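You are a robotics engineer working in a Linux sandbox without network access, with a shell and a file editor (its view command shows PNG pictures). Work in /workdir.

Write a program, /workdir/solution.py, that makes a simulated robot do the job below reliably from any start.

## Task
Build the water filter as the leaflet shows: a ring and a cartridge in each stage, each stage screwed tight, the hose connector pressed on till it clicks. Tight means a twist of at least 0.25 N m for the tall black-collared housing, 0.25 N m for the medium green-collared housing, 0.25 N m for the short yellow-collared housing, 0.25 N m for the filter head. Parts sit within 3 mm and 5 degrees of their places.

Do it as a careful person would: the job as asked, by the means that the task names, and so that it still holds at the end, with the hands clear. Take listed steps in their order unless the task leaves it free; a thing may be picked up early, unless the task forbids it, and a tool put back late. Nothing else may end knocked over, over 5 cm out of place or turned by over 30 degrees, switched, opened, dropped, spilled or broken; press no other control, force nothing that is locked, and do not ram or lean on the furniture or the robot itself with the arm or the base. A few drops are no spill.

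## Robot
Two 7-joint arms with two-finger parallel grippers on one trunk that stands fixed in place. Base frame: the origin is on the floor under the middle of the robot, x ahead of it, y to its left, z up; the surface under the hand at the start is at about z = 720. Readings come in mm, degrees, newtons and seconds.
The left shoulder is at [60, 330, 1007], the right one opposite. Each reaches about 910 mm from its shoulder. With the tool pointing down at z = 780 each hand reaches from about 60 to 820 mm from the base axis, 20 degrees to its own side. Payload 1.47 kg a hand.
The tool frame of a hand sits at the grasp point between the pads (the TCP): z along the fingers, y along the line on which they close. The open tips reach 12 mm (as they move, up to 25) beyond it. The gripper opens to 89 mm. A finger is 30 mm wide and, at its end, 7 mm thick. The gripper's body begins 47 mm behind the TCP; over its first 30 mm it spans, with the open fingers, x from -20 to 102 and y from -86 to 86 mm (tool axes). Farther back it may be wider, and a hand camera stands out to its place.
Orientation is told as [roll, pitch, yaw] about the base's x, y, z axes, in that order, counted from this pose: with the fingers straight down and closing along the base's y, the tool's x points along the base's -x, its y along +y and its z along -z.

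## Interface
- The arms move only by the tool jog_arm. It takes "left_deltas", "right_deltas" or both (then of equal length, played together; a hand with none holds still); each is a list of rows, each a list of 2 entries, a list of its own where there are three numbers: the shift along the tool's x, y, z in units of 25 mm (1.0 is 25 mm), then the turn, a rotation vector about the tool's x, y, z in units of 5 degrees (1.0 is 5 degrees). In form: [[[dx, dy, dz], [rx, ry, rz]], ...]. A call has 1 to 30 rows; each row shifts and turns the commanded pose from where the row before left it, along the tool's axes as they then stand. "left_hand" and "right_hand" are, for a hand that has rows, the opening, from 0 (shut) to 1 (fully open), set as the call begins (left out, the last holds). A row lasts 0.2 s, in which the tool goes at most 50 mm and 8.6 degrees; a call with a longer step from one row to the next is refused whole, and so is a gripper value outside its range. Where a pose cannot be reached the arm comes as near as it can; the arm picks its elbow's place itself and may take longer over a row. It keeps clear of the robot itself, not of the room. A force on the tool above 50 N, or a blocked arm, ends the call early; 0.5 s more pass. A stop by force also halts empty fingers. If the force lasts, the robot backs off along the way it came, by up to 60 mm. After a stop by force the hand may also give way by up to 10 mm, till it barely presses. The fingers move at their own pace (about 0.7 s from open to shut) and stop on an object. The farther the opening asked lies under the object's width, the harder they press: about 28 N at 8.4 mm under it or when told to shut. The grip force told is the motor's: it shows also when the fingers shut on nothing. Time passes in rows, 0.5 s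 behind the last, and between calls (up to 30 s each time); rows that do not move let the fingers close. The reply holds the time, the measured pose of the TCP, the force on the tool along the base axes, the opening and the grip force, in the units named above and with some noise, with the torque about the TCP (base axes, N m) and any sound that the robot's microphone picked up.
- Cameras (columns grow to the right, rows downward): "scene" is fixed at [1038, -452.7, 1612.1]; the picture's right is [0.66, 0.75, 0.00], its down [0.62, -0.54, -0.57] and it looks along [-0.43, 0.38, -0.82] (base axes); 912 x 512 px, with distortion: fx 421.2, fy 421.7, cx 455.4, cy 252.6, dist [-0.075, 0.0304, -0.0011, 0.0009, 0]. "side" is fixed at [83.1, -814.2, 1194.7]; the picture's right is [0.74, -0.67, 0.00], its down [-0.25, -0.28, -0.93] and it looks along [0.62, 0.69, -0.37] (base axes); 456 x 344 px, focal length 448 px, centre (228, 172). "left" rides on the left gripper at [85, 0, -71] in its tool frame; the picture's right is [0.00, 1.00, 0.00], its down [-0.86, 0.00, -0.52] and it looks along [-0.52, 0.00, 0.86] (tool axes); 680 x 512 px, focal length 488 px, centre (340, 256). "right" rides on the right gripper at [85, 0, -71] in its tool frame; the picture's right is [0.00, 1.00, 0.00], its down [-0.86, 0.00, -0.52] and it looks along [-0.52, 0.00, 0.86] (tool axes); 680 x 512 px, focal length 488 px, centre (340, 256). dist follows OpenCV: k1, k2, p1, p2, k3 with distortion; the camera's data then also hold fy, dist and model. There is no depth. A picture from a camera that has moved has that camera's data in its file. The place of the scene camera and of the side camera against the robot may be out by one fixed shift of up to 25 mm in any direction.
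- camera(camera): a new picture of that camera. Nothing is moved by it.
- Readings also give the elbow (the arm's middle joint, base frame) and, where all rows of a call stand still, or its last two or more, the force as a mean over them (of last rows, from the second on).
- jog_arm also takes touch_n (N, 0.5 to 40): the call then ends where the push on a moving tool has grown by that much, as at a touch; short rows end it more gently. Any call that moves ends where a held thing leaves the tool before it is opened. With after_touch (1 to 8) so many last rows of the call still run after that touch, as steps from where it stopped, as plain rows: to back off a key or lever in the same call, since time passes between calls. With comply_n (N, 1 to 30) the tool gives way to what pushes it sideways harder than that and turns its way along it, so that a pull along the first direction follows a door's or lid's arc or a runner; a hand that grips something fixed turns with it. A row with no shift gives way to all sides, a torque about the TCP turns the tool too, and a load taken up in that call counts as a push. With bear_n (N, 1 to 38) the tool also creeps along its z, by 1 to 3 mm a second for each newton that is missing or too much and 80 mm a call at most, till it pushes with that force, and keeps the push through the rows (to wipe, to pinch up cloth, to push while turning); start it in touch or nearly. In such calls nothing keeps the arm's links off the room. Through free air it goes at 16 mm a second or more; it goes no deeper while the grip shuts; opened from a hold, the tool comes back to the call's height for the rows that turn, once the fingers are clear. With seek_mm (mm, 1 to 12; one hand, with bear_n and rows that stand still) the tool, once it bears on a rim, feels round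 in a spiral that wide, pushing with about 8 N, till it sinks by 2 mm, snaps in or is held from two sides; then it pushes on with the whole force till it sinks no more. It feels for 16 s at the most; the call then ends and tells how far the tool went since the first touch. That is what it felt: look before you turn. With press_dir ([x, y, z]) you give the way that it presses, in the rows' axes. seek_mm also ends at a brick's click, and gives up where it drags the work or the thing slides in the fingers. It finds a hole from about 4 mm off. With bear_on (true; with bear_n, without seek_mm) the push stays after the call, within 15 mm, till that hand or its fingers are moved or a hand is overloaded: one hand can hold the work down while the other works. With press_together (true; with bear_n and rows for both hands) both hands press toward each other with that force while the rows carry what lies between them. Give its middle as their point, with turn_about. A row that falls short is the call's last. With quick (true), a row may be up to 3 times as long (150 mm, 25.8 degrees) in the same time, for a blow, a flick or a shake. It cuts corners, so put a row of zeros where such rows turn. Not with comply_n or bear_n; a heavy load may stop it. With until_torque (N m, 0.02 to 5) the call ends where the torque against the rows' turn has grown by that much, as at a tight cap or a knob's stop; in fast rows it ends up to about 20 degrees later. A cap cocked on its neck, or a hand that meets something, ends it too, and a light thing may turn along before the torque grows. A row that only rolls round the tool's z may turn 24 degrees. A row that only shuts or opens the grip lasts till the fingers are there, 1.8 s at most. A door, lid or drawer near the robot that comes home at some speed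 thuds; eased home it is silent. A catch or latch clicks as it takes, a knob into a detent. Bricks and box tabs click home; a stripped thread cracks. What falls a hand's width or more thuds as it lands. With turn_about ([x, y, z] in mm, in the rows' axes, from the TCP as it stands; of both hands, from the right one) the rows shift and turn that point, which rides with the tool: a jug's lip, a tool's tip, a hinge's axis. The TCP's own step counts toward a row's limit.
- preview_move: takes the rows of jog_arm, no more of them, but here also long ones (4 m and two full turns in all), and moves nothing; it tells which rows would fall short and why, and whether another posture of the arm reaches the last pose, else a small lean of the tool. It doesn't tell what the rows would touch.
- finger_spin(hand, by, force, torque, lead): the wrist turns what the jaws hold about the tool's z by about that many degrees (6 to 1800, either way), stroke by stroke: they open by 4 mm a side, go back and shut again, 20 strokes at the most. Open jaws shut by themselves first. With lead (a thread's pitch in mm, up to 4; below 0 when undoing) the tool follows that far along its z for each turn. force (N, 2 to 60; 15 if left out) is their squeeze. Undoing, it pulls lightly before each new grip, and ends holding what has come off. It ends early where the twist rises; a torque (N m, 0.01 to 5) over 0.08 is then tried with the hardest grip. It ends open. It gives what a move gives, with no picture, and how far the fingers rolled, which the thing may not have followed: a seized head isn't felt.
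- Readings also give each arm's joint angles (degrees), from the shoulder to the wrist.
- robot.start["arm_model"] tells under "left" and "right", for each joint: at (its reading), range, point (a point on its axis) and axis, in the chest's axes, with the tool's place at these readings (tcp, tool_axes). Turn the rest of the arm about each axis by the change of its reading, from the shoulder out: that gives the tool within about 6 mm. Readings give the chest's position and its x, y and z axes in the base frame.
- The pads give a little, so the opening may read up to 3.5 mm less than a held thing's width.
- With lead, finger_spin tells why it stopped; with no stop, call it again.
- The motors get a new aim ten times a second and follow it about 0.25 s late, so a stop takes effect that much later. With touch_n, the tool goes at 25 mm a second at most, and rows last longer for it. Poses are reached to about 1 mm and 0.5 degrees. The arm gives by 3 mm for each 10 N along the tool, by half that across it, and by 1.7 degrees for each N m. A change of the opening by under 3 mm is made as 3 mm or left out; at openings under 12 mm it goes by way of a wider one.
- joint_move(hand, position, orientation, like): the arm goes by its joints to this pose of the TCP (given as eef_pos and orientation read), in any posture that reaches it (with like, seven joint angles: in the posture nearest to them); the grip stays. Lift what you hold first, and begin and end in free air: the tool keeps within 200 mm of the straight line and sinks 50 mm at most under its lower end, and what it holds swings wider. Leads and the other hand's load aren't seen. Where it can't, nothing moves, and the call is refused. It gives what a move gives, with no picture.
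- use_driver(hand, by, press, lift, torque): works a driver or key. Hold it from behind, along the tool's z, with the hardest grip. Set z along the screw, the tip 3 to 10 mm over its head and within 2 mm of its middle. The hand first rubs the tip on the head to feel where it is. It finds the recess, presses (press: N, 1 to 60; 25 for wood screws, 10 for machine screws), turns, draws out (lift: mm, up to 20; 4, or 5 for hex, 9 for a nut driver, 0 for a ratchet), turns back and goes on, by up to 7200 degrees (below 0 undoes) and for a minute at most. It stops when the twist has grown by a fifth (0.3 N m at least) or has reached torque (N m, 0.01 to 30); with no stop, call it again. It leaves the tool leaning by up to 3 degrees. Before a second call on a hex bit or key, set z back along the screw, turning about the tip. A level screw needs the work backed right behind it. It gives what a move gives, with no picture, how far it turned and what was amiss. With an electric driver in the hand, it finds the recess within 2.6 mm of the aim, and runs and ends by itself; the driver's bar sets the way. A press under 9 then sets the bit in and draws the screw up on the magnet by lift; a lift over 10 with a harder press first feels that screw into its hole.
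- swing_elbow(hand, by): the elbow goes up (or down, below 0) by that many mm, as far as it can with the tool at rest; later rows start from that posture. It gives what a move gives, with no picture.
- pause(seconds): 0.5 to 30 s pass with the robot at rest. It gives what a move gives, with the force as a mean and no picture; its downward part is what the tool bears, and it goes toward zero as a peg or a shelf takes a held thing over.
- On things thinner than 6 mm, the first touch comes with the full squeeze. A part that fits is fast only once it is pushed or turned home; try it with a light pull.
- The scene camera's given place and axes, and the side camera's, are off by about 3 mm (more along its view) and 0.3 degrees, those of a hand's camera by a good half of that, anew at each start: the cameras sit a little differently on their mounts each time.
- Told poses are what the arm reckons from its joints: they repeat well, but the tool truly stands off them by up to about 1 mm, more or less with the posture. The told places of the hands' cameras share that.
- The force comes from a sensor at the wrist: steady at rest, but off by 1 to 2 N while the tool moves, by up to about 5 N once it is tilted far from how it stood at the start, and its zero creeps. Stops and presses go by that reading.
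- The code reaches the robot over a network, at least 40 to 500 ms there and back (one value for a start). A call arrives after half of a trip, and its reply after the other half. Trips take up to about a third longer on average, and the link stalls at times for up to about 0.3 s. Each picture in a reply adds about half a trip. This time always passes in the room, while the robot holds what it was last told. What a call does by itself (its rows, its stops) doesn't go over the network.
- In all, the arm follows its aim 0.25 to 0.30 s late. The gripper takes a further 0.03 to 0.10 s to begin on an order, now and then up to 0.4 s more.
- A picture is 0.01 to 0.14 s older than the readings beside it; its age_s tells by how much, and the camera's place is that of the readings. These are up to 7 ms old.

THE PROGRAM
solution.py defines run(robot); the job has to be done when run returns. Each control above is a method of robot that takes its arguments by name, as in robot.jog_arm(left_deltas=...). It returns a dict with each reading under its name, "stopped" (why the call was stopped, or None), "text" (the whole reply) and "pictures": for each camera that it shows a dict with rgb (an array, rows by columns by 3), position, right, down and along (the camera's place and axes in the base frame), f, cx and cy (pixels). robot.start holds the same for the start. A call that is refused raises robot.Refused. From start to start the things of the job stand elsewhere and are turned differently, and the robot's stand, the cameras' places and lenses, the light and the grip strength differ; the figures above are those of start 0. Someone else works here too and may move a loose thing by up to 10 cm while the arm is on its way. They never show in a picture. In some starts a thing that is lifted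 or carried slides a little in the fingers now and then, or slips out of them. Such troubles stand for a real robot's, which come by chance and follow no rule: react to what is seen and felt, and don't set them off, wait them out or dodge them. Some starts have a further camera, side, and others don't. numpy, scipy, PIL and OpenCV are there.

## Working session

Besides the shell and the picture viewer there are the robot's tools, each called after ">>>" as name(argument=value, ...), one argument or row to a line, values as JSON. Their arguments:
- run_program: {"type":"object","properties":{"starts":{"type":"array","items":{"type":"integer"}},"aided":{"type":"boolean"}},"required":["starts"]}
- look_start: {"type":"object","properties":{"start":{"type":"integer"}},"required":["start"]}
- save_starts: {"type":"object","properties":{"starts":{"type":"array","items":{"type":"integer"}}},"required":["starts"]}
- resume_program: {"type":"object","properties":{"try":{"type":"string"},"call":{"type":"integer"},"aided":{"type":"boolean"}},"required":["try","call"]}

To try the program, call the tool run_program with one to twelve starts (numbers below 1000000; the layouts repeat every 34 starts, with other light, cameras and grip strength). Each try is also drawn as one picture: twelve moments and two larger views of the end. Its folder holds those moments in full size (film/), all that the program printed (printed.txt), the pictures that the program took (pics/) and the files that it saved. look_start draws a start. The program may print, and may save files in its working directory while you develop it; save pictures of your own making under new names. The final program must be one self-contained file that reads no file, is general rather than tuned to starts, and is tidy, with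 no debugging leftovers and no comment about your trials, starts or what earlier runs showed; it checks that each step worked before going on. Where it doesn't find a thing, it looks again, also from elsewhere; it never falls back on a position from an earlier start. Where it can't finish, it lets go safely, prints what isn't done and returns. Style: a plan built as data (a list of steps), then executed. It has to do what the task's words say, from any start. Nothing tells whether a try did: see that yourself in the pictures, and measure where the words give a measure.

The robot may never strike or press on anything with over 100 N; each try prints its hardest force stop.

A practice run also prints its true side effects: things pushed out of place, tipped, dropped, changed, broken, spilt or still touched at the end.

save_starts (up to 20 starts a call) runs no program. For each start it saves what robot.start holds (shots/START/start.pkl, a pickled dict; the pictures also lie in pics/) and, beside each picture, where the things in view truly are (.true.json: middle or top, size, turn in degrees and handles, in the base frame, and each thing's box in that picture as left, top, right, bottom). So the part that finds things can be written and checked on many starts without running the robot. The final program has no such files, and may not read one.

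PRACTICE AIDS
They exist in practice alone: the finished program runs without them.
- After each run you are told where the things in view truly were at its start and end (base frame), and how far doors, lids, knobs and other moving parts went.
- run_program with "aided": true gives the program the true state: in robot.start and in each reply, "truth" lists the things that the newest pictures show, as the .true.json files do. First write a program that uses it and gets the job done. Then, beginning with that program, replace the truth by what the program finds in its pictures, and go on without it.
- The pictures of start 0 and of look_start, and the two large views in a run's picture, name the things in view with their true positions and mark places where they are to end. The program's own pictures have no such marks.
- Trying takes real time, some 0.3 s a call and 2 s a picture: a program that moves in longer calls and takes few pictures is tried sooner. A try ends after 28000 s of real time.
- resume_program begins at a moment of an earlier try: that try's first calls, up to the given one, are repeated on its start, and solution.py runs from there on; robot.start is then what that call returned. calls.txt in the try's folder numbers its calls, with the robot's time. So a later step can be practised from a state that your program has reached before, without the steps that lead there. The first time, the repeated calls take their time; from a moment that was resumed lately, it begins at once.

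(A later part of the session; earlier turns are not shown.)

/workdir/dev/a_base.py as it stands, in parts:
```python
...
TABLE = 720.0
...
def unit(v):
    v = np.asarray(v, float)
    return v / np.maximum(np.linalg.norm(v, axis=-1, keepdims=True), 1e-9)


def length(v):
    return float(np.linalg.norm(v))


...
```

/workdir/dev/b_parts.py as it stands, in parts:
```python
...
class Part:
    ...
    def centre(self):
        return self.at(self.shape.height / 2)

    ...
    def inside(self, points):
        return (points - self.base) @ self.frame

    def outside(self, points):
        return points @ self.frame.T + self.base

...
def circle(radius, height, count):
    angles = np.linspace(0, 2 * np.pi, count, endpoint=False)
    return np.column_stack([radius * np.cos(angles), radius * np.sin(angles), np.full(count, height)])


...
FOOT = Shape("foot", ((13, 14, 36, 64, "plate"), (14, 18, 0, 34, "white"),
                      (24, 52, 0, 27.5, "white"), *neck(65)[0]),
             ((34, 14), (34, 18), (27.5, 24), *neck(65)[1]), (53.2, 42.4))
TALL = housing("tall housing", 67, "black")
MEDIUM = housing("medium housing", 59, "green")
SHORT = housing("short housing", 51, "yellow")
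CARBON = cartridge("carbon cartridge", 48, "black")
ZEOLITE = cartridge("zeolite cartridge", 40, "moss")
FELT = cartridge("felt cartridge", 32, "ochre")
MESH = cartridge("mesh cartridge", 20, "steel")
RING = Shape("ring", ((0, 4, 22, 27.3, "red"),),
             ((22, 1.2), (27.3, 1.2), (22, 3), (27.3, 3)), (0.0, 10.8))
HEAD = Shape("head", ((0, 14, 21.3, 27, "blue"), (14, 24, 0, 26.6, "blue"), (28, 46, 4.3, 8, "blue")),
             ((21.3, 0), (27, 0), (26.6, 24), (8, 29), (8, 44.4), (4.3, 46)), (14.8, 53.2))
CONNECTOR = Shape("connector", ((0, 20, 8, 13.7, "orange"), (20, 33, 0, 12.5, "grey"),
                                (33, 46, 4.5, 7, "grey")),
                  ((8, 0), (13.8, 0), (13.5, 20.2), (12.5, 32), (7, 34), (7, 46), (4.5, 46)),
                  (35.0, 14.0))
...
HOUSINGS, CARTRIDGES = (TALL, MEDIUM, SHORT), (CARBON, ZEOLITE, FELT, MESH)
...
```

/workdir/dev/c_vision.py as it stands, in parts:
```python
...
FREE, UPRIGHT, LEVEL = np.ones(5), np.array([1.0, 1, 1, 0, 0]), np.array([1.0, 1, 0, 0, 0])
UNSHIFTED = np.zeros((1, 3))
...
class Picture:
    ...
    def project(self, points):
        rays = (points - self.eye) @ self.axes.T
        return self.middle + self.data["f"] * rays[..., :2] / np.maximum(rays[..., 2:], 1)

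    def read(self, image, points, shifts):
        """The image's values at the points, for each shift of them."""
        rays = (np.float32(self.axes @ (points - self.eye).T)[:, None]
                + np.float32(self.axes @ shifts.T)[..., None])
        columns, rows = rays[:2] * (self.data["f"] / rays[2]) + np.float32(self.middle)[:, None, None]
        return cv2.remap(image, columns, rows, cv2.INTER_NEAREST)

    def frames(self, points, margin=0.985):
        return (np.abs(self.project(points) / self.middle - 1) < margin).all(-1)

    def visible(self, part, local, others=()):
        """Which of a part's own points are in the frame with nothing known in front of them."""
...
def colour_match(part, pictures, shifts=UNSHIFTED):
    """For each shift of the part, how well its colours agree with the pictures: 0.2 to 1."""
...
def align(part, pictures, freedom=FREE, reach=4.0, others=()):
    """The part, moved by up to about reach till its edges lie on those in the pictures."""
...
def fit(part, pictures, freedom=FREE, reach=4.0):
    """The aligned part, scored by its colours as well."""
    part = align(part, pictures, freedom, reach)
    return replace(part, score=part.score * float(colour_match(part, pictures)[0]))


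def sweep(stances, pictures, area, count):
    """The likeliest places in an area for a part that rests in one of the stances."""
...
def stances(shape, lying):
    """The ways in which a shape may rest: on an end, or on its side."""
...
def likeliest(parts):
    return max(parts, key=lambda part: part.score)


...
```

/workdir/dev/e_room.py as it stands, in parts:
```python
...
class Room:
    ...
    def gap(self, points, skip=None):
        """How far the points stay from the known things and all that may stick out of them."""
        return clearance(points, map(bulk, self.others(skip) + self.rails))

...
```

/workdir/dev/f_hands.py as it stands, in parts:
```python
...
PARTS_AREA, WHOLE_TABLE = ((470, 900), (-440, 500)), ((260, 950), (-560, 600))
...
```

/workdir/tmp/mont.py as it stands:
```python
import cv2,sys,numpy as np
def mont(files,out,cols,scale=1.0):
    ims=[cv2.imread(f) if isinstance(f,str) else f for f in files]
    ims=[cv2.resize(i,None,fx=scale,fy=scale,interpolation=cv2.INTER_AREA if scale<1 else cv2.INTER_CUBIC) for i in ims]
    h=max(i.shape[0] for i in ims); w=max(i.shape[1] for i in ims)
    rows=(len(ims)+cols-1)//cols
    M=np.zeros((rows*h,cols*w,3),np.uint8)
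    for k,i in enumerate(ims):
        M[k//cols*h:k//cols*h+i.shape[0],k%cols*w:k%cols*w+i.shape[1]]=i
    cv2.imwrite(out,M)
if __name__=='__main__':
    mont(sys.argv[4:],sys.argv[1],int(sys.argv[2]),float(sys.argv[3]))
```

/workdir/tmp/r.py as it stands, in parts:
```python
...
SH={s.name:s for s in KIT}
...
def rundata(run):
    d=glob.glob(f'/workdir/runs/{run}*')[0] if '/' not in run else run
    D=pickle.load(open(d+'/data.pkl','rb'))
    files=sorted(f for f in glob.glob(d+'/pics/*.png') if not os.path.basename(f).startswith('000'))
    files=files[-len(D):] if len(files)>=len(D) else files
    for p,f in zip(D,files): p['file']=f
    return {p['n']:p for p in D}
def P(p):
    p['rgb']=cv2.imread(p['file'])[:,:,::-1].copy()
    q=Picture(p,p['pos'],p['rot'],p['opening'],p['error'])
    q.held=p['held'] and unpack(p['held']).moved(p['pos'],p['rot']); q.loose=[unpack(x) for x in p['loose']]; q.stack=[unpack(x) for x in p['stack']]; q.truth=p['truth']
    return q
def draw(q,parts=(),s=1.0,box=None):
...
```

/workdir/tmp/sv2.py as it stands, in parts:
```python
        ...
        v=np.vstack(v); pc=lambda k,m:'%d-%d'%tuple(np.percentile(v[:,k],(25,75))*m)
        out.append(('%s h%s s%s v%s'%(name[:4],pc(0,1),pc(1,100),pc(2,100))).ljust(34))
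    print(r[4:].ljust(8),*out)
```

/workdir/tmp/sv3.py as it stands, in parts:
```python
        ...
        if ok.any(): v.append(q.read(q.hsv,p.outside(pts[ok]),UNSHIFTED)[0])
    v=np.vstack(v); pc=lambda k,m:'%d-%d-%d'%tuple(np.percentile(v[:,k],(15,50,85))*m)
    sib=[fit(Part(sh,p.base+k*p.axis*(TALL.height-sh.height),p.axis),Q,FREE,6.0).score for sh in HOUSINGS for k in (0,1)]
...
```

```bash
cd /workdir; for s in 16 21 22 1 5 12 14 15; do echo "=== $s"; grep -E "^[a-zA-Z]|DROP|search|survey|narrowing|eased|held thing" runs/019_start$s/printed.txt | grep -v "test drop" | grep -v "  ! " | cut -c1-150; done
```

```text
=== 16
  17   44 survey 14 of 14 conn [ 714 -291  747] t1 s0.66 err[ 3.3 -0.7 -4.5] T0 mesh [ 754 -219  733] t28 s0.68 err[ 3.7 -0.9 -2.6] T34
  82  179   DROP ring [448.  -4. 803.] tower [408.  10. 785.]
  90  191   search
lay ring: the right arm was stopped: stopped in row 6 (right hand): the held thing left the tool; the commanded pose is now the measured one
 416  783   search ring [ 642 -294  740] t1 s0.85 err[ 0.1 -0.2  0.6] T0
 432  809   DROP ring [512. -99. 911.] tower [408.  10. 892.]
 440  820   search ring [586 -36 722] t0 s0.93 err[ 0.8  0.1 -0.3] T180
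 514  937   search shor [611 247 751] t1 s0.93 err[-0.1 -0.   2.3] T0
 632 1160 survey 4 of 4 mesh [ 751 -218  738] t29 s0.76 err[ 1.4 -0.1  2.1] T33 ring [385 -27 756] t49 s0.90 err[0.9 0.6 1.1] T48
 636 1170   search ring [385 -28 755] t50 s1.03 err[0.7 0.1 0.3] T48
 640 1175   search ring [385 -27 754] t51 s1.01 err[ 1.   0.5 -0.6] T48
 644 1181   search ring [385 -27 755] t48 s1.05 err[ 0.8  0.6 -0.3] T48
 648 1186   search ring [384 -28 756] t49 s1.06 err[0.5 0.4 1.1] T48
lay ring: the fingers can't be brought to the ring
 654 1194   search ring [385 -28 755] t49 s1.05 err[ 0.8  0.3 -0. ] T48
 658 1200   search ring [385 -28 756] t50 s1.04 err[0.8 0.2 0.6] T48
 662 1205   search ring [385 -27 754] t48 s1.03 err[ 1.2  0.6 -0.7] T48
 666 1210   search ring [385 -28 756] t48 s1.05 err[0.6 0.5 0.7] T48
lay ring: the fingers can't be brought to the ring
 672 1219   search ring [384 -28 756] t49 s1.05 err[0.4 0.  1. ] T48
 676 1224   search ring [385 -28 755] t50 s1.05 err[0.6 0.2 0.3] T48
 680 1229   search ring [385 -28 755] t49 s1.06 err[ 0.8  0.4 -0. ] T48
 684 1235   search ring [384 -28 756] t51 s1.03 err[0.5 0.  0.6] T48
lay ring: the fingers can't be brought to the ring
 690 1243   search ring [385 -28 755] t49 s1.05 err[0.7 0.4 0.3] T48
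 694 1248   search ring [385 -27 756] t48 s1.06 err[0.6 0.5 0.7] T48
 698 1254   search ring [384 -28 756] t50 s1.05 err[ 0.2 -0.   1.2] T48
 702 1259   search ring [384 -28 756] t51 s1.02 err[ 0.3 -0.1  0.7] T48
lay ring: the fingers can't be brought to the ring
 708 1268   search ring [385 -28 755] t49 s1.07 err[0.9 0.4 0.1] T48
 712 1273   search ring [384 -28 756] t50 s1.05 err[0.4 0.3 0.5] T48
 716 1278   search ring [385 -28 754] t49 s1.04 err[ 1.1  0.4 -0.6] T48
 720 1284   search ring [384 -28 756] t49 s1.05 err[0.4 0.3 1. ] T48
lay ring: the fingers can't be brought to the ring
Not done: lay ring, put mesh cartridge, put head, screw head, press connector
=== 21
  17   48 survey 14 of 14 tall [728 188 753] t90 s0.52 err[-0.1 -0.2  0.6] T90 conn [ 789 -311  737] t90 s0.54 err[ 2.1  0.2 -5.9] T90 zeol [ 707 -190
put tall housing: the left arm was stopped: stopped in row 7 (left hand): the held thing left the tool; the commanded pose is now the measured one
 185  431   search
 212  496 survey 11 of 11 tall [319 122 749] t89 s0.47 err[ 0.9 -0.1  1.1] T90 conn [ 786 -310  744] t90 s0.53 err[0.7 0.3 1.3] T90
 401  915   DROP medium housing [524.  -7. 920.] tower [459. -20. 874.]
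 409  928   search medi [521 -28 762] t1 s0.38 err[ 0.8 -0.2 -0.9] T0
 541 1204   DROP felt cartridge [527. -74. 924.] tower [459. -19. 892.]
 549 1218   search felt [ 584 -222  729] t63 s0.29 err[-230.7  -87.9   -7.2] T90
 557 1240   search felt [ 573 -310  759] t110 s0.36 err[-242.3 -175.6   22.8] T90
 565 1255   search felt [ 575 -327  749] t65 s0.44 err[-239.6 -193.    12.6] T90
 573 1276   search felt [ 574 -324  751] t66 s0.44 err[-240.6 -190.2   15. ] T90
put felt cartridge: the fingers can't be brought to the felt cartridge
 583 1299   search felt [ 576 -328  749] t65 s0.43 err[-239.3 -193.8   12.7] T90
 591 1319   search felt [ 575 -325  749] t67 s0.44 err[-239.6 -191.5   12.6] T90
 599 1339   search felt [ 575 -326  749] t67 s0.44 err[-240.1 -192.1   13.2] T90
 607 1358   search felt [ 576 -325  749] t65 s0.44 err[-239.3 -191.    13.2] T90
put felt cartridge: the fingers can't be brought to the felt cartridge
 617 1382   search felt [ 575 -326  750] t65 s0.45 err[-240.  -191.8   14.4] T90
 625 1402   search felt [ 575 -328  750] t65 s0.42 err[-239.9 -193.8   14. ] T90
 633 1421   search felt [ 575 -327  751] t66 s0.45 err[-240.5 -192.7   14.9] T90
 641 1441   search felt [ 574 -263  752] t67 s0.42 err[-240.8 -129.    15.5] T90
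put felt cartridge: the fingers can't be brought to the felt cartridge
 651 1465   search felt [ 576 -325  747] t65 s0.44 err[-238.6 -190.7   11. ] T90
 659 1485   search felt [ 574 -325  752] t68 s0.45 err[-241.1 -190.7   16.2] T90
 667 1505   search felt [ 576 -328  748] t64 s0.43 err[-238.8 -193.6   12.1] T90
 675 1525   search felt [ 575 -327  750] t68 s0.45 err[-240.  -192.9   14.2] T90
put felt cartridge: the fingers can't be brought to the felt cartridge
Not done: put felt cartridge, put short housing, screw short housing, lay ring, put mesh cartridge, put head, screw head, press connector
=== 22
  17   42 survey 14 of 14 foot [628 -20 757] t1 s0.63 err[-4.  -1.4  5.1] T0 tall [680 223 761] t1 s0.82 err[-1.8 -3.3  4.1] T0 medi [679 131 759] t1 
  79  171   DROP ring [451. -41. 808.] tower [410. -21. 785.]
  87  182   search
 430  768   DROP felt cartridge [469. -60. 923.] tower [410. -21. 892.]
 438  779   search felt [466 -48 752] t22 s0.33 err[-147.7   86.1   15.6] T90
 447  802   search felt [ 617 -136  732] t92 s0.33 err[ 2.9 -1.8 -4.1] T90
 535  947   DROP short housing [499.  74. 958.] tower [409. -21. 916.]
 543  959   search
 571 1016 survey 4 of 5 shor [268 111 745] t180 s0.44 conn [ 731 -356  743] t89 s0.56
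 732 1322 survey 3 of 4 conn [ 731 -356  742] t89 s0.53 err[ 0.3 -0.9 -0.7] T90
lay ring: the ring is not to be seen
 760 1380 survey 3 of 4 conn [ 731 -356  742] t89 s0.61 err[ 0.5 -1.  -0.8] T90
lay ring: the ring is not to be seen
 789 1438 survey 3 of 4 conn [ 731 -356  743] t89 s0.50 err[-0.3 -0.7  0.1] T90
lay ring: the ring is not to be seen
 817 1496 survey 3 of 4 conn [ 731 -356  742] t88 s0.54 err[ 0.4 -0.8 -0.6] T90
lay ring: the ring is not to be seen
 846 1554 survey 3 of 4 conn [ 731 -356  742] t89 s0.52 err[ 0.1 -1.1 -0.6] T90
lay ring: the ring is not to be seen
Not done: lay ring, put mesh cartridge, put head, screw head, press connector
=== 1
  17   37 survey 14 of 14 tall [683 438 755] t1 s0.89 err[ 4.1  1.7 -2.4] T0 conn [ 702 -170  742] t89 s0.48 err[ 5.3  1.8 -1.1] T90 ring [ 634 -140  
 161  306   DROP tall housing [561. 266. 874.] tower [404.  73. 825.]
 169  318   search
 197  375 survey 11 of 11 tall [510  91 748] t92 s0.56 err[-0.7 -0.6  1.4] T91 conn [ 700 -171  745] t91 s0.55 err[-0.2  0.3  1.8] T90
lay ring: the fingers did not close on the ring
 344  657   DROP ring [497. -40. 861.] tower [404.  72. 842.]
 352  668   search ring [489 -52 728] t11 s1.12 err[-0.3 -0.1  1. ] T10
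 394  736   DROP zeolite cartridge [423.  30. 877.] tower [403.  72. 842.]
 402  747   search zeol [393 -75 738] t91 s0.39 err[-0.3 -0.9  2.1] T90
 742 1334   DROP ring [509. -13. 951.] tower [404.  72. 934.]
 750 1344   search ring [574 -62 738] t15 s0.83 err[ 0.2  0.8 -0.5] T15
 959 1706   DROP connector [ 432.  -18. 1009.] tower [404.  71. 970.]
 967 1717   search conn [434 -18 740] t0 s0.61 err[ 1.4  0.2 -2.7] T0
The filter is built.
=== 5
  17   44 survey 14 of 14 tall [695 438 750] t90 s0.70 err[ 2.6 -1.2 -1.3] T90 conn [ 730 -123  744] t90 s0.57 err[-1.9 -0.8  1.4] T90 mesh [ 729 -181
 276  636   DROP zeolite cartridge [489.  28. 878.] tower [411.  69. 842.]
 284  650   search zeol [525  17 745] t87 s0.43 err[ 1.6  0.7 -0.1] T89
 494 1102   DROP felt cartridge [504.  28. 923.] tower [410.  69. 892.]
 502 1116   search felt [539   3 744] t1 s0.93 err[ 0.8 -0.4 -1. ] T180
 664 1452   DROP mesh cartridge [593. -65. 960.] tower [410.  68. 934.]
 672 1466   search mesh [612 -77 744] t22 s0.70 err[1.4 0.7 2. ] T16
 802 1743   search conn [692 -81 744] t89 s0.66 err[ 0.2 -0.3  1.3] T90
The filter is built.
=== 12
  17   42 survey 14 of 14 tall [680 382 763] t0 s1.00 err[-2.6  1.6  5.9] T0 medi [676 267 758] t0 s0.76 err[-1.7  1.9  5. ] T0 shor [595 395 755] t0 
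set_out foot: the left arm was stopped: stopped in row 5 (left hand): the held thing left the tool; the commanded pose is now the measured one
  40   91   search foot [645 121 756] t1 s0.96 err[0.6 1.5 4.5] T0
set_out foot: the left arm was stopped: stopped in row 6 (left hand): the held thing left the tool; the commanded pose is now the measured one
  60  120   search foot [641 121 756] t1 s0.96 err[1.1 1.1 3.9] T0
 294  526   DROP ring [496. -56. 861.] tower [401.  70. 842.]
 302  537   search ring [496 -67 726] t11 s1.06 err[ 0.3 -0.8 -1. ] T10
 356  616   eased -0.5
 506  868   DROP felt cartridge [473.  41. 924.] tower [399.  69. 892.]
 514  879   search
 541  926 survey 6 of 6 conn [ 719 -212  743] t89 s0.71 err[ 0.8  0.1 -0.3] T90 felt [641  47 733] t92 s0.49 err[ 1.   0.9 -2.6] T90 mesh [749 -93 735
 726 1292   DROP ring [463.  33. 953.] tower [399.  69. 934.]
 734 1303   search ring [465   8 732] t23 s1.00 err[-0.3  0.1  0.1] T22
 830 1471   DROP head [483. 158. 984.] tower [398.  69. 946.]
 838 1482   search
 866 1536 survey 2 of 2 conn [ 720 -212  741] t90 s0.68 err[ 2.3  0.2 -2. ] T90
The filter is built.
=== 14
  17   49 survey 14 of 14 tall [724 319 751] t90 s0.54 err[-0.6  1.5 -0. ] T90 conn [ 771 -258  739] t91 s0.40 err[ 3.9  0.9 -3.7] T90 zeol [685 -73 7
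 273  576   DROP ring [498.  39. 859.] tower [457.  62. 842.]
 281  588   search ring [533   7 722] t0 s0.89
 596 1193   DROP ring [510.  25. 952.] tower [456.  62. 934.]
 604 1206   search ring [524 -19 722] t1 s1.11 err[-0.  -0.4  0.3] T0
The filter is built.
=== 15
  17   42 survey 14 of 14 tall [723 331 762] t1 s0.76 err[-2.1  0.3  4.7] T0 shor [619 329 755] t0 s0.86 err[-2.  -0.9  5.5] T0 conn [ 754 -215  744] 
set_out foot: the left arm was stopped: stopped in row 8 (left hand): the held thing left the tool; the commanded pose is now the measured one
  38   84   search foot [565  54 755] t0 s0.72 err[0.9 1.3 2.9] T0
 101  197   DROP ring [517.  15. 808.] tower [463.  54. 785.]
 109  208   search
 205  357   DROP tall housing [642. 235. 874.] tower [463.  54. 825.]
 213  369   search tall [665 289 752] t90 s0.59 err[1.2 0.2 1.5] T91
 542  928   DROP felt cartridge [539.   2. 924.] tower [462.  54. 892.]
 550  938   search felt [681  -9 736] t2 s0.77 err[ 1.6 -0.7  0.5] T180
 593 1005   DROP short housing [567. 227. 957.] tower [462.  54. 916.]
 601 1016   search shor [517 358 752] t116 s0.65 err[-0.1 -0.8  2. ] T117
 766 1307 survey 4 of 4 conn [ 757 -211  744] t88 s0.60 err[ 1.2 -0.5  1.3] T90 mesh [ 799 -158  737] t27 s0.55 err[ 1.6 -0.3  1.2] T33
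 781 1342   DROP ring [529.  23. 952.] tower [463.  53. 934.]
 789 1352   search ring [565  47 722] t0 s0.73
The filter is built.
```

```bash
cd /workdir; cat > tmp/v.py <<'EOF'
exec(open('tmp/r.py').read())
ims=[]
def near(D,n): return P(D[max(m for m in D if m<=n)])
for r,n,c in (('019_start3',686,(772,132,736)),('019_start21',549,(815,-134,736)),('019_start22',87,(475,-37,736)),('019_start16',90,(384,-28,755)),('019_start7',878,(353,-254,740))):
    D=rundata('runs/'+r); ns=[m for m in sorted(D) if m<=n][-(12 if r=='019_start3' else 2):]
    Q=[P(D[m]) for m in ns]; c=np.array(c,float)
    Q=[q for q in Q if q.frames(c)] or Q; print(r,len(Q))
    for q in Q[:2] if len(Q)>1 else Q*2:
        im=draw(q,[],0.7); u,v=(q.project(c)*0.7).astype(int); cv2.circle(im,(u,v),30,(255,0,255),1); ims.append(im)
mont(ims,'tmp/m.png',4)
EOF
python3 tmp/v.py
```

```text
019_start3 7
019_start21 2
019_start22 2
019_start16 2
019_start7 2
```

View /workdir/tmp/m.png

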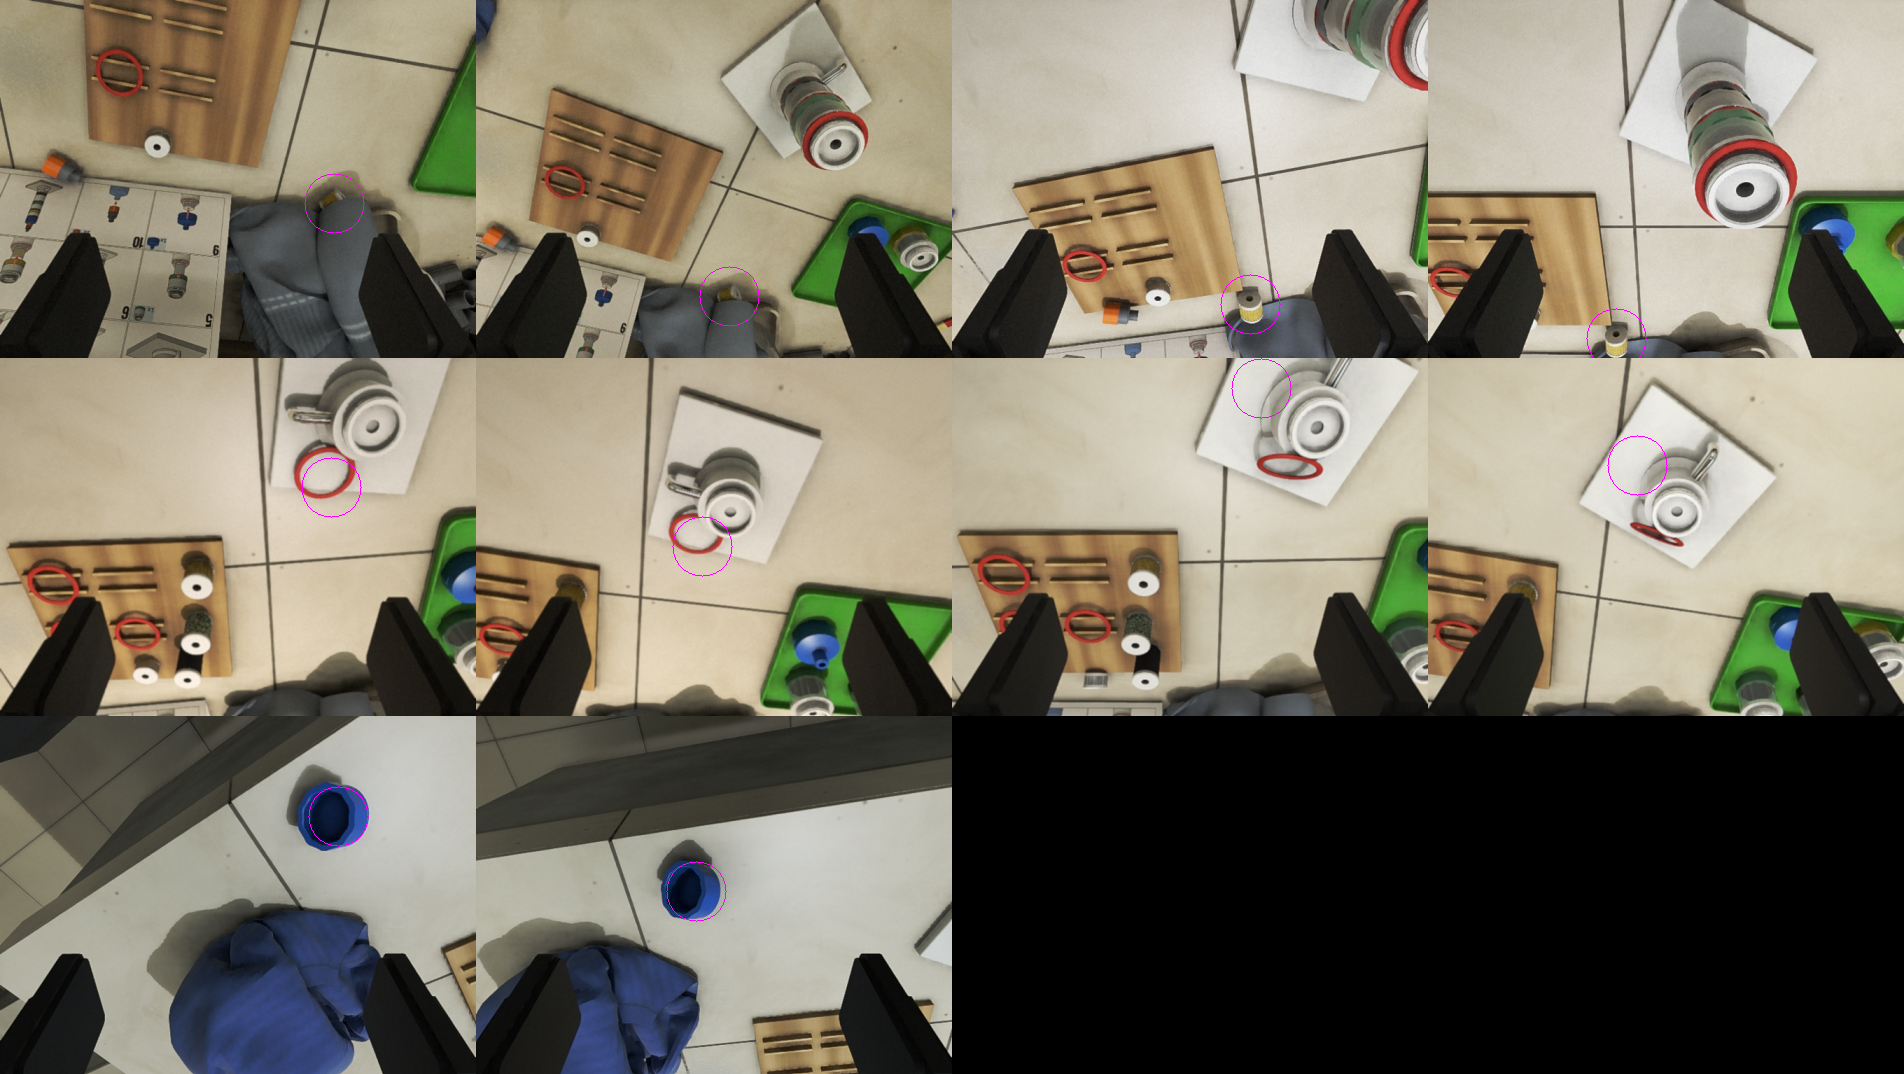

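```bash
cd /workdir; for s in 6 11; do awk '/DROP ring/{n++} {a[NR]=$0; if(/DROP ring/) l=NR} END{for(i=l;i<=NR;i++) print a[i]}' runs/019_start$s/printed.txt | grep -E "seen|grasp|grip|short|last" | cut -c1-150; done; grep -B5 -A8 "did not close" runs/019_start1/printed.txt | cut -c1-150 | grep -E "seen|grasp|grip|short|last"
cat > tmp/v.py <<'EOF'
exec(open('tmp/r.py').read())
import re
ims=[]
for r,n0 in (('019_start6',719),('019_start11',802)):
    D=rundata('runs/'+r); ns=[int(l.split()[0]) for l in open(f'runs/{r}/printed.txt') if ' last ring' in l and int(l.split()[0])>n0]
    for n in ns[:4]:
        q=P(D[max(m for m in D if m<=n)]); ring=min(q.loose,key=lambda p:length(p.centre-q.pos)); ims.append(draw(q,[ring],1.3,(ring.centre,170)))
mont(ims,'tmp/m.png',4)
EOF
python3 tmp/v.py
```

```text
 723 1453   seen ring [ 519 -135  728] t12 s1.11 err[-0.1 -0.6  0.5] T11 0.98 0.99 moved 0.7
 723 1453   grasp right top cost 2.8 lean 12 w 11 [0. 0. 1.]
 728 1460   last ring [ 518 -134  728] t12 s0.86 err[-0.6 -0.1  0.5] T11 moved 0.7
 731 1466   short 2.5
 737 1477   seen ring [ 519 -135  727] t12 s1.06 err[0.3 0.2 0.2] T11 0.95 0.92 moved 0.6
 737 1477   grasp right top cost 2.8 lean 12 w 11 [0. 0. 1.]
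 742 1485   last ring [ 519 -134  727] t12 s0.84 err[0.1 0.6 0.2] T11 moved 0.5
 746 1492   grip w 0.0 of 10.8 short 2.8 [-0.4 -0.4  0.7]
 753 1503   seen ring [ 523 -143  728] t13 s1.06 err[-0.2 -0.1  0.2] T13 0.94 0.96 moved 9.0
 753 1503   grasp right top cost 4.4 lean 13 w 11 [0. 0. 1.]
 758 1512   last ring [ 522 -143  728] t13 s0.85 err[-0.7 -0.2  0.2] T13 moved 0.5
 762 1520   grip w 0.0 of 10.8 short 2.5 [ 0.4 -0.3 -0.1]
 770 1536   seen ring [ 524 -145  728] t13 s1.06 err[-0.   0.4 -0. ] T13 0.94 0.94 moved 2.0
 770 1536   grasp right top cost 3.8 lean 13 w 11 [0. 0. 1.]
 775 1544   last ring [ 524 -145  728] t13 s0.84 err[ 0.1  0.2 -0. ] T13 moved 0.2
 779 1551   grip w 0.0 of 10.8 short 2.4 [ 0.4 -0.5 -0.2]
Not done: lay ring, put felt cartridge, put short housing, screw short housing, lay ring, put mesh cartridge, put head, screw head, press connector
 806 1436   seen ring [ 581 -108  728] t15 s1.02 err[-0.7  0.1  0.3] T14 0.91 0.90 moved 0.7
 806 1436   grasp right top cost 1.9 lean 15 w 11 [0. 0. 1.]
 811 1442   last ring [ 581 -108  728] t15 s0.81 err[-0.9  0.2  0.3] T14 moved 0.2
 815 1450   grip w 0.0 of 10.8 short 1.5 [-0.6  0.   0.4]
 822 1463   seen ring [ 580 -110  728] t15 s1.00 err[ 0.1 -0.1  0. ] T14 0.91 0.86 moved 2.6
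 822 1463   grasp right top cost 2.6 lean 15 w 11 [0. 0. 1.]
 825 1467   last ring [ 580 -110  728] t15 s0.73 err[-0.1 -0.4  0. ] T14 moved 0.3
 829 1475   grip w 0.0 of 10.8 short 2.6 [-0.7  0.5  1.7]
 836 1486   seen ring [ 583 -109  728] t15 s1.03 err[-0.2 -0.3  0.4] T15 0.90 0.92 moved 2.9
 836 1486   grasp right top cost 3.1 lean 15 w 11 [0. 0. 1.]
 839 1490   last ring [ 583 -110  728] t15 s0.84 err[ 0.1 -0.6  0.4] T15 moved 0.4
 842 1496   short 4.0
 848 1503   seen ring [ 583 -110  729] t15 s1.03 err[-0.1 -0.5  0.6] T15 0.90 0.91 moved 0.3
 848 1503   grasp right top cost 3.4 lean 15 w 11 [0. 0. 1.]
 852 1509   last ring [ 583 -110  729] t15 s0.85 err[-0.4 -0.9  0.6] T15 moved 0.4
 856 1516   grip w 0.0 of 10.8 short 2.6 [-0.1  1.3  2.7]
 318  618   seen ring [ 551 -135  740] t1 s0.96 err[-0.9  0.5  0.8] T0 0.85 0.86 moved 1.2
 318  618   grasp right top cost 0.6 lean 0 w 11 [0. 0. 1.]
 323  625   last ring [ 551 -135  740] t1 s0.74 err[-1.1  1.5  0.8] T0 moved 1.0
 326  631   grip w 0.0 of 10.8 short 0.7 [-0.5  0.1  0.4]
 333  640   seen ring [ 553 -128  739] t0 s0.96 err[-0.   0.7  0.2] T0 0.86 0.85 moved 7.4
 333  640   grasp right top cost 0.8 lean 0 w 11 [0. 0. 1.]
 337  646   last ring [ 553 -128  739] t0 s0.75 err[-0.2  1.1  0.2] T0 moved 0.4
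 340  652   grip w 9.9 of 10.8 short -0.2 [-0.5  0.   0.2]
```

View /workdir/tmp/m.png

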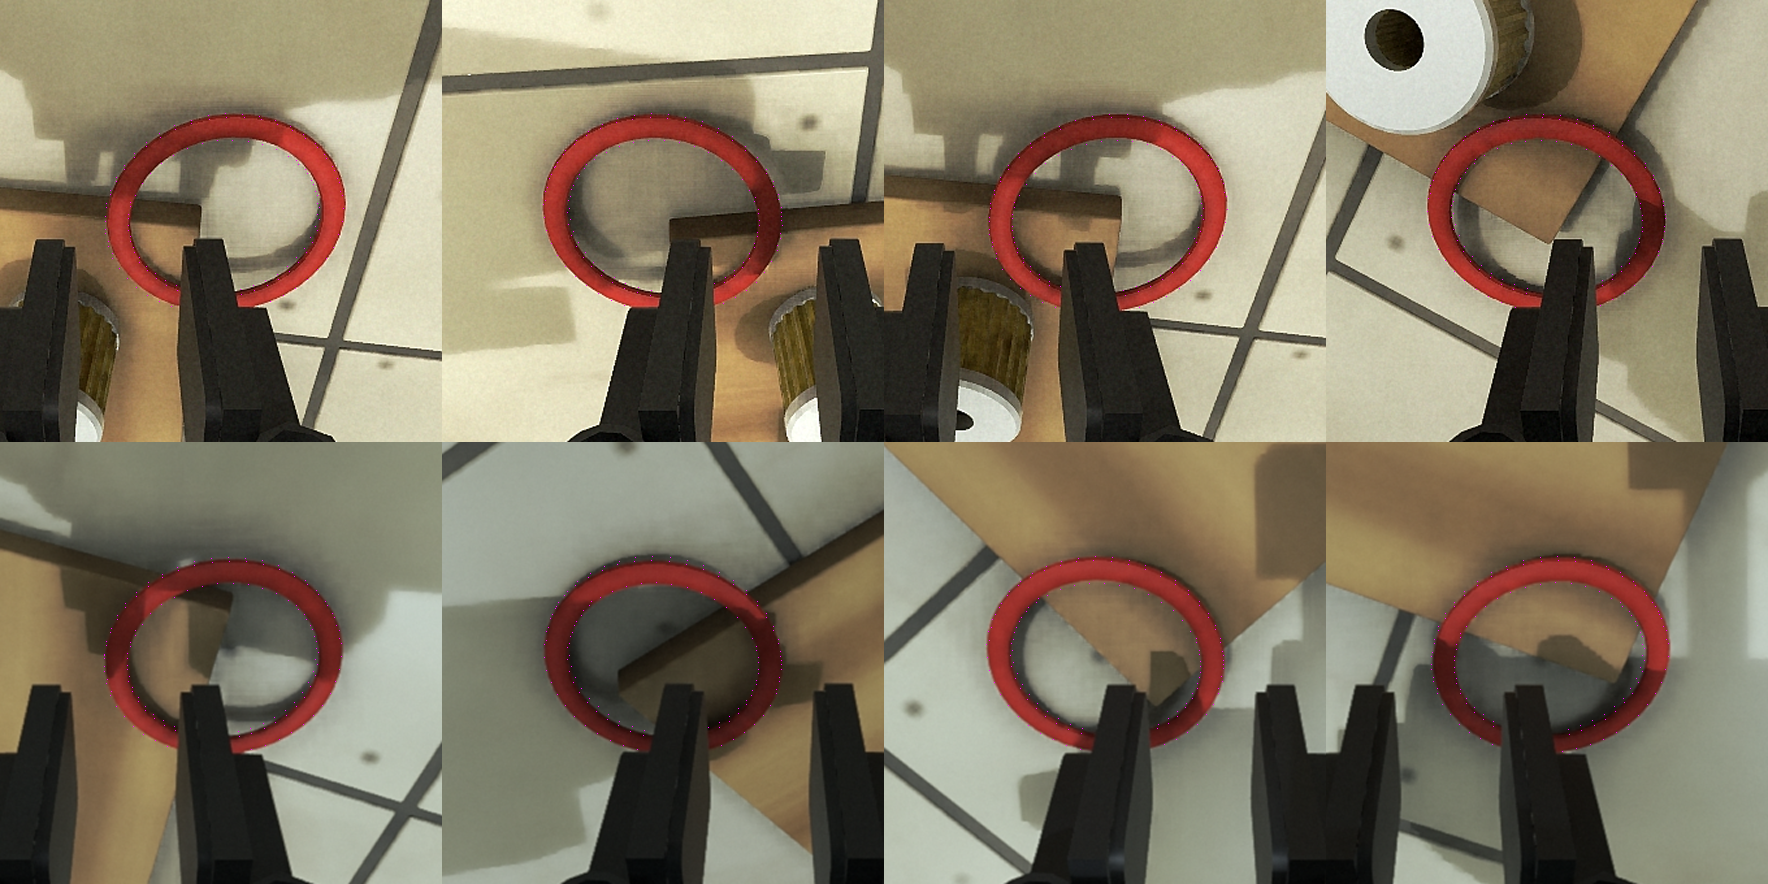

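```bash
cd /workdir; cat > tmp/fs.py <<'EOF'
exec(open('tmp/r.py').read())
import re,time
NM={'filter foot':FOOT,'tall black-collared housing':TALL,'medium green-collared housing':MEDIUM,'short yellow-collared housing':SHORT,'filter head':HEAD,'sealing ring':RING,'carbon cartridge':CARBON,'zeolite cartridge':ZEOLITE,'felt cartridge':FELT,'mesh cartridge':MESH,'hose connector':CONNECTOR}
def events(r):
    D=rundata('runs/'+r); shape=None; seen=0
    for l in open(f'runs/{r}/printed.txt'):
        w=l.split()
        if 'STEP' in l: shape=SH[' '.join(w[4:])]; 
        if 'DROP' in l: seen=0
        if len(w)>2 and w[2]=='search' and (len(w)<4 or w[3]!='filter'):
            seen+=1
            if seen<=2: yield int(w[0]),shape,[P(D[m]) for m in sorted(D) if m<=int(w[0])][-2:] if 0 else [P(D[m]) for m in [m for m in sorted(D) if m<=int(w[0])][-2:]]
if __name__=='__main__':
  for r in sys.argv[1:]:
    for n,shape,Q in events(r):
        if shape not in CARTRIDGES+HOUSINGS+(HEAD,CONNECTOR): continue
        T=[t for q in Q for t in q.truth if NM.get(t['name']) is shape]; taken=[p for p in Q[1].loose+Q[1].stack if p.shape is not shape]
        G=[fit(g,Q,FREE,6.0) for ly in (False,True) for g in sweep(stances(shape,ly),Q,WHOLE_TABLE,8)]
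        G=[g for g in G if all(o.gap(g.centre[None])>0 for o in taken) and -14<g.lowest-TABLE<28]
        G.sort(key=lambda p:-p.score); good=[g for g in G if T and length(g.centre-T[0]['centre'])<9]; bad=[g for g in G if not T or length(g.centre-T[0]['centre'])>24]
        def d(g):
            c=colour_match(g,Q)[0]; per=[align(g,[q],LEVEL,0.8).score for q in Q]
            return 'e%.2f(%.2f %.2f) c%.2f t%3.0f z%3.0f'%(g.score/c,*per,c,g.tilt,g.lowest-TABLE)
        print(r[9:],n,shape.name[:4],'T:',d(good[0]) if good else ('missed' if T else 'unseen').ljust(33),'| F:',*[d(g) for g in bad[:2]],flush=True)
EOF
export OMP_NUM_THREADS=1 OPENBLAS_NUM_THREADS=1; (python3 tmp/fs.py 019_start{1,3,5,6,7,11} > tmp/o1.txt & python3 tmp/fs.py 019_start{12,14,15,16,21,22} 018_start{18,30,31} > tmp/o2.txt; wait); cat tmp/o1.txt tmp/o2.txt
```

```text
1 169 tall T: missed                            | F: e0.46(0.41 0.39) c0.72 t 92 z  5 e0.43(0.39 0.36) c0.72 t 92 z  6
1 402 zeol T: missed                            | F: e0.70(0.61 0.77) c0.97 t  5 z -4 e0.89(0.77 0.76) c0.41 t  4 z -9
1 967 conn T: missed                            | F: e0.00(0.00 0.00) c0.60 t 90 z  5 e0.00(0.00 0.00) c0.60 t 90 z  5
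3 114 carb T: e0.83(0.76 0.69) c0.97 t 93 z -1 | F: e0.43(0.00 0.45) c0.60 t  0 z  5 e0.42(0.00 0.44) c0.60 t  1 z  7
3 132 carb T: e0.92(0.86 0.75) c0.97 t 92 z -1 | F: e0.00(0.00 0.00) c0.60 t  0 z  5 e0.00(0.00 0.00) c0.60 t  0 z  5
3 229 tall T: e0.82(0.75 0.80) c0.78 t 90 z  4 | F: e0.32(0.28 0.32) c0.30 t158 z-11 e0.19(0.16 0.00) c0.50 t 93 z  9
3 467 medi T: e0.85(0.82 0.79) c0.82 t 91 z  2 | F: e0.40(0.35 0.34) c0.55 t 90 z  3 e0.31(0.00 0.27) c0.68 t124 z -3
3 658 felt T: missed                            | F: e0.65(0.65 0.00) c0.74 t  2 z-11 e0.47(0.48 0.00) c0.43 t 95 z -8
3 697 felt T: missed                            | F: e0.56(0.43 0.53) c0.39 t 64 z -9 e0.39(0.34 0.41) c0.51 t 67 z  4
5 284 zeol T: e0.73(0.63 0.61) c0.58 t 87 z  8 | F: e0.24(0.21 0.18) c0.63 t  7 z 11 e0.21(0.00 0.24) c0.69 t 10 z 15
5 502 felt T: e0.94(0.85 0.80) c0.97 t  1 z  8 | F: e0.53(0.57 0.42) c0.33 t113 z  6 e0.50(0.34 0.50) c0.32 t 75 z  8
5 672 mesh T: e0.98(0.92 0.70) c0.69 t 21 z  9 | F: e0.30(0.25 0.24) c0.75 t 16 z -2 e0.29(0.00 0.28) c0.75 t  9 z -1
5 802 conn T: e0.69(0.62 0.56) c0.94 t 90 z 11 | F:
6 115 carb T: e0.96(0.81 0.83) c0.69 t 91 z -1 | F: e0.48(0.38 0.51) c0.41 t 83 z 11 e0.23(0.27 0.13) c0.55 t  9 z -0
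6 192 tall T: e0.80(0.00 0.80) c0.67 t 90 z -1 | F: e0.31(0.29 0.00) c0.65 t 99 z  7 e0.40(0.00 0.40) c0.34 t 15 z -0
6 383 zeol T: e1.00(0.89 0.83) c0.97 t  1 z  9 | F: e0.76(0.70 0.63) c0.44 t  1 z-11 e0.71(0.00 0.72) c0.33 t 87 z -4
6 407 zeol T: e0.71(0.65 0.59) c0.57 t 88 z  0 | F: e0.51(0.49 0.00) c0.60 t  5 z  5 e0.38(0.36 0.00) c0.60 t 90 z  2
6 428 zeol T: missed                            | F: e0.29(0.21 0.29) c0.85 t 10 z  5 e0.24(0.24 0.21) c0.72 t 14 z  7
7 307 zeol T: e0.93(0.81 0.79) c0.97 t  2 z -1 | F: e0.41(0.35 0.29) c0.83 t 14 z -4 e0.57(0.56 0.00) c0.47 t  1 z-13
7 477 felt T: e0.90(0.78 0.75) c0.86 t  1 z -1 | F: e0.54(0.40 0.38) c0.68 t 67 z -4 e0.65(0.63 0.00) c0.49 t  2 z-13
7 671 mesh T: missed                            | F: e0.36(0.35 0.19) c0.77 t 11 z-11 e0.27(0.22 0.15) c0.94 t 96 z  2
7 708 mesh T: e0.62(0.55 0.45) c0.48 t 86 z  9 | F: e0.59(0.45 0.58) c0.65 t 71 z -8 e0.59(0.62 0.39) c0.64 t 76 z  8
7 842 head T: e0.34(0.34 0.00) c0.65 t103 z -1 | F: e0.29(0.30 0.10) c0.98 t173 z  6 e0.30(0.29 0.00) c0.93 t 71 z -2
7 878 head T: missed                            | F: e0.28(0.21 0.30) c0.86 t 91 z 10 e0.34(0.32 0.26) c0.72 t177 z  5
11 380 zeol T: missed                            | F: e0.43(0.00 0.32) c0.60 t 91 z  6 e0.42(0.00 0.40) c0.60 t 92 z  6
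11 631 felt T: e0.68(0.30 0.68) c0.80 t 89 z 14 | F: e0.58(0.49 0.61) c0.57 t 62 z  1 e0.38(0.34 0.34) c0.63 t 93 z-10
12 514 felt T: missed                            | F: e0.53(0.84 0.02) c0.69 t  3 z 23 e0.36(0.30 0.37) c0.69 t 16 z  7
12 838 head T: missed                            | F: e0.39(0.36 0.09) c0.44 t 75 z -4 e0.30(0.28 0.19) c0.47 t 73 z -1
15 213 tall T: missed                            | F: e0.36(0.53 0.14) c0.69 t 14 z  1 e0.26(-0.01 0.35) c0.83 t 90 z 21
15 550 felt T: missed                            | F: e0.45(0.74 -0.00) c0.69 t  6 z 17 e0.54(0.00 0.50) c0.34 t 65 z  4
15 601 shor T: missed                            | F:
16 514 shor T: e0.97(0.94 0.92) c0.96 t  1 z  6 | F: e0.21(0.17 0.18) c0.65 t 82 z -5 e0.23(0.19 0.16) c0.52 t 91 z -8
21 185 tall T: e0.75(0.73 0.75) c0.83 t 90 z  0 | F: e0.48(0.00 0.47) c0.64 t169 z  4 e0.40(0.00 0.40) c0.55 t  6 z -0
21 409 medi T: e0.88(0.81 0.85) c0.43 t  1 z 13 | F: e0.32(0.00 0.37) c0.77 t 79 z -9 e0.30(0.44 0.11) c0.64 t 17 z  8
21 549 felt T: e0.73(0.66 0.60) c0.41 t 84 z  0 | F: e0.54(0.60 0.11) c0.57 t  3 z -9 e0.47(0.54 0.23) c0.64 t 66 z 10
21 557 felt T: e0.63(0.39 0.61) c0.53 t 86 z  2 | F: e0.55(0.56 0.57) c0.67 t 66 z  2 e0.55(0.53 0.52) c0.52 t 70 z -2
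22 438 felt T: e0.65(0.60 0.53) c0.46 t 93 z -3 | F: e0.55(0.56 0.00) c0.63 t  2 z-10 e0.56(0.48 0.42) c0.59 t 62 z-12
22 447 felt T: e0.66(0.62 0.52) c0.49 t 92 z -5 | F: e0.58(0.58 0.00) c0.67 t  3 z-10 e0.53(0.60 0.00) c0.54 t 59 z  7
22 543 shor T: unseen                            | F: e0.54(0.00 0.54) c0.82 t179 z  2 e0.38(0.00 0.37) c0.67 t 17 z  1
18 498 felt T: e0.91(0.80 0.76) c0.97 t  2 z  9 | F: e0.41(0.23 0.42) c0.60 t 69 z -1 e0.34(0.27 0.33) c0.61 t 86 z-10
30 798 conn T: e0.41(0.36 0.34) c0.70 t 85 z  6 | F: e0.18(0.00 0.17) c0.29 t 99 z  4 e0.15(0.00 0.13) c0.34 t 90 z  4
31 120 carb T: e0.81(0.65 0.71) c0.69 t 87 z -1 | F: e0.45(0.00 0.45) c0.60 t 14 z -1 e0.44(0.00 0.44) c0.60 t  0 z  4
```

```bash
cd /workdir; cat > tmp/fs2.py <<'EOF'
exec(open('tmp/fs.py').read().split("if __name__")[0])
for r in sys.argv[1:]:
    for n,shape,Q in events(r):
        if shape not in CARTRIDGES: continue
        TT=[[t for t in q.truth if NM.get(t['name']) is shape] for q in Q]; T=TT[1] or TT[0]
        if not T or not 45<T[0]['tilt']<135: continue
        c=np.array(T[0]['centre']); 
        p=likeliest(align(replace(s,base=s.base-s.centre+c),Q,FREE,4.0) for s in stances(shape,True))
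        pts,nor,col=shape.skin; out=[]
        for name in (shape.colour,'white'):
            v=[]
            for q in Q:
                ok=((unit(p.inside(q.eye)-pts)*nor).sum(1)>0.3)&q.visible(p,pts)&(col==name)
                if ok.any(): v.append(q.read(q.hsv,p.outside(pts[ok]),UNSHIFTED)[0])
            if not v: out.append(name+' none'); continue
            v=np.vstack(v); pc=lambda k,m:'%d-%d-%d'%tuple(np.percentile(v[:,k],(15,50,85))*m)
            out.append('%s h%s s%s v%s'%(name,pc(0,1),pc(1,100),pc(2,100)))
        print(r[9:],n,'e%.2f'%p.score,'moved %s'%(TT[0] and TT[1] and round(length(np.subtract(TT[0][0]['centre'],TT[1][0]['centre'])))),*out,sep=' | ',flush=True)
EOF
export OMP_NUM_THREADS=1 OPENBLAS_NUM_THREADS=1; (python3 tmp/fs2.py 019_start{1,3,5,6,7,11} > tmp/o1.txt & python3 tmp/fs2.py 019_start{12,14,15,16,21,22} 018_start{18,30,31} > tmp/o2.txt; wait); cat tmp/o1.txt tmp/o2.txt
cat > tmp/v.py <<'EOF'
exec(open('tmp/fs.py').read().split("if __name__")[0])
ims=[]
for r,ns in (('019_start1',(169,402,967)),('019_start15',(213,550,601)),('019_start11',(380,)),('019_start7',(671,))):
    for n,shape,Q in events(r):
        if n in ns:
            for q in Q:
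                im=draw(q,[],0.6); T=[t for t in q.truth if NM.get(t['name']) is shape]
                for t in T: u,v=(q.project(np.array(t['centre']))*0.6).astype(int); cv2.circle(im,(u,v),30,(255,0,255),1)
                ims.append(im); print(r,n,[(t['centre'],t['tilt']) for t in T])
mont(ims,'tmp/m.png',4)
EOF
python3 tmp/v.py
```

```text
1 | 402 | e0.20 | moved 0 | moss h29-34-35 s50-52-53 v66-75-81 | white h29-33-35 s48-51-53 v69-75-83
3 | 114 | e0.83 | moved 0 | black h32-45-68 s4-6-13 v17-18-20 | white h41-43-44 s20-23-24 v43-53-58
3 | 132 | e0.92 | moved 0 | black h26-30-38 s6-8-19 v13-18-20 | white h36-37-38 s22-24-27 v46-53-67
3 | 658 | e0.45 | moved 0 | ochre h44-45-90 s4-63-74 v28-34-40 | white h42-44-45 s19-20-22 v48-54-62
3 | 697 | e0.00 | moved 0 | ochre none | white none
5 | 284 | e0.74 | moved 0 | moss h85-102-109 s15-19-22 v36-59-75 | white h37-38-40 s22-22-23 v57-67-72
6 | 115 | e0.96 | moved 0 | black h41-89-166 s3-5-12 v14-19-22 | white none
6 | 407 | e0.74 | moved 0 | moss h99-110-118 s13-19-22 v43-62-78 | white h46-48-49 s21-23-23 v57-65-68
6 | 428 | e0.60 | moved 0 | moss h95-113-123 s14-18-24 v30-55-78 | white none
7 | 671 | e0.40 | moved 0 | steel h127-190-193 s2-3-7 v57-87-101 | white none
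7 | 708 | e0.63 | moved 0 | steel h156-186-197 s2-3-6 v57-96-103 | white none
11 | 380 | e0.59 | moved 0 | moss h136-147-154 s15-19-23 v30-61-84 | white none
11 | 631 | e0.68 | moved 0 | ochre h48-50-51 s60-63-65 v62-69-76 | white h144-148-153 s7-8-8 v32-34-36
12 | 514 | e0.15 | moved 0 | ochre h31-36-40 s15-20-21 v15-87-91 | white h32-36-60 s6-18-29 v14-46-90
21 | 549 | e0.74 | moved 0 | ochre h47-48-49 s26-47-52 v85-92-95 | white h35-37-40 s16-20-22 v39-49-56
21 | 557 | e0.63 | moved 0 | ochre h45-48-49 s43-53-57 v79-89-95 | white h34-36-38 s17-19-21 v44-56-61
22 | 438 | e0.65 | moved 0 | ochre h42-44-46 s41-63-66 v81-92-98 | white h39-40-40 s24-25-26 v34-42-47
22 | 447 | e0.67 | moved 0 | ochre h41-44-45 s30-62-66 v81-92-98 | white h38-39-41 s24-26-26 v36-43-47
31 | 120 | e0.82 | moved 0 | black h-32-36-277 s1-2-9 v10-21-22 | white none
019_start1 169 [([511.0, 92.0, 747.0], 91)]
019_start1 169 [([511.0, 92.0, 747.0], 91)]
019_start1 402 [([393.0, -74.0, 736.0], 90)]
019_start1 402 [([393.0, -74.0, 736.0], 90)]
019_start1 967 [([433.0, -18.0, 743.0], 0)]
019_start1 967 [([433.0, -18.0, 743.0], 0)]
019_start15 213 [([664.0, 289.0, 751.0], 91)]
019_start15 213 [([664.0, 289.0, 751.0], 91)]
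019_start15 550 [([679.0, -8.0, 736.0], 180)]
019_start15 550 [([679.0, -8.0, 736.0], 180)]
019_start15 601 [([517.0, 359.0, 750.0], 117)]
019_start15 601 [([517.0, 359.0, 750.0], 117)]
019_start11 380 [([565.0, -23.0, 736.0], 90)]
019_start11 380 [([565.0, -23.0, 736.0], 90)]
019_start7 671 [([662.0, -110.0, 745.0], 90)]
019_start7 671 [([662.0, -110.0, 745.0], 90)]
```

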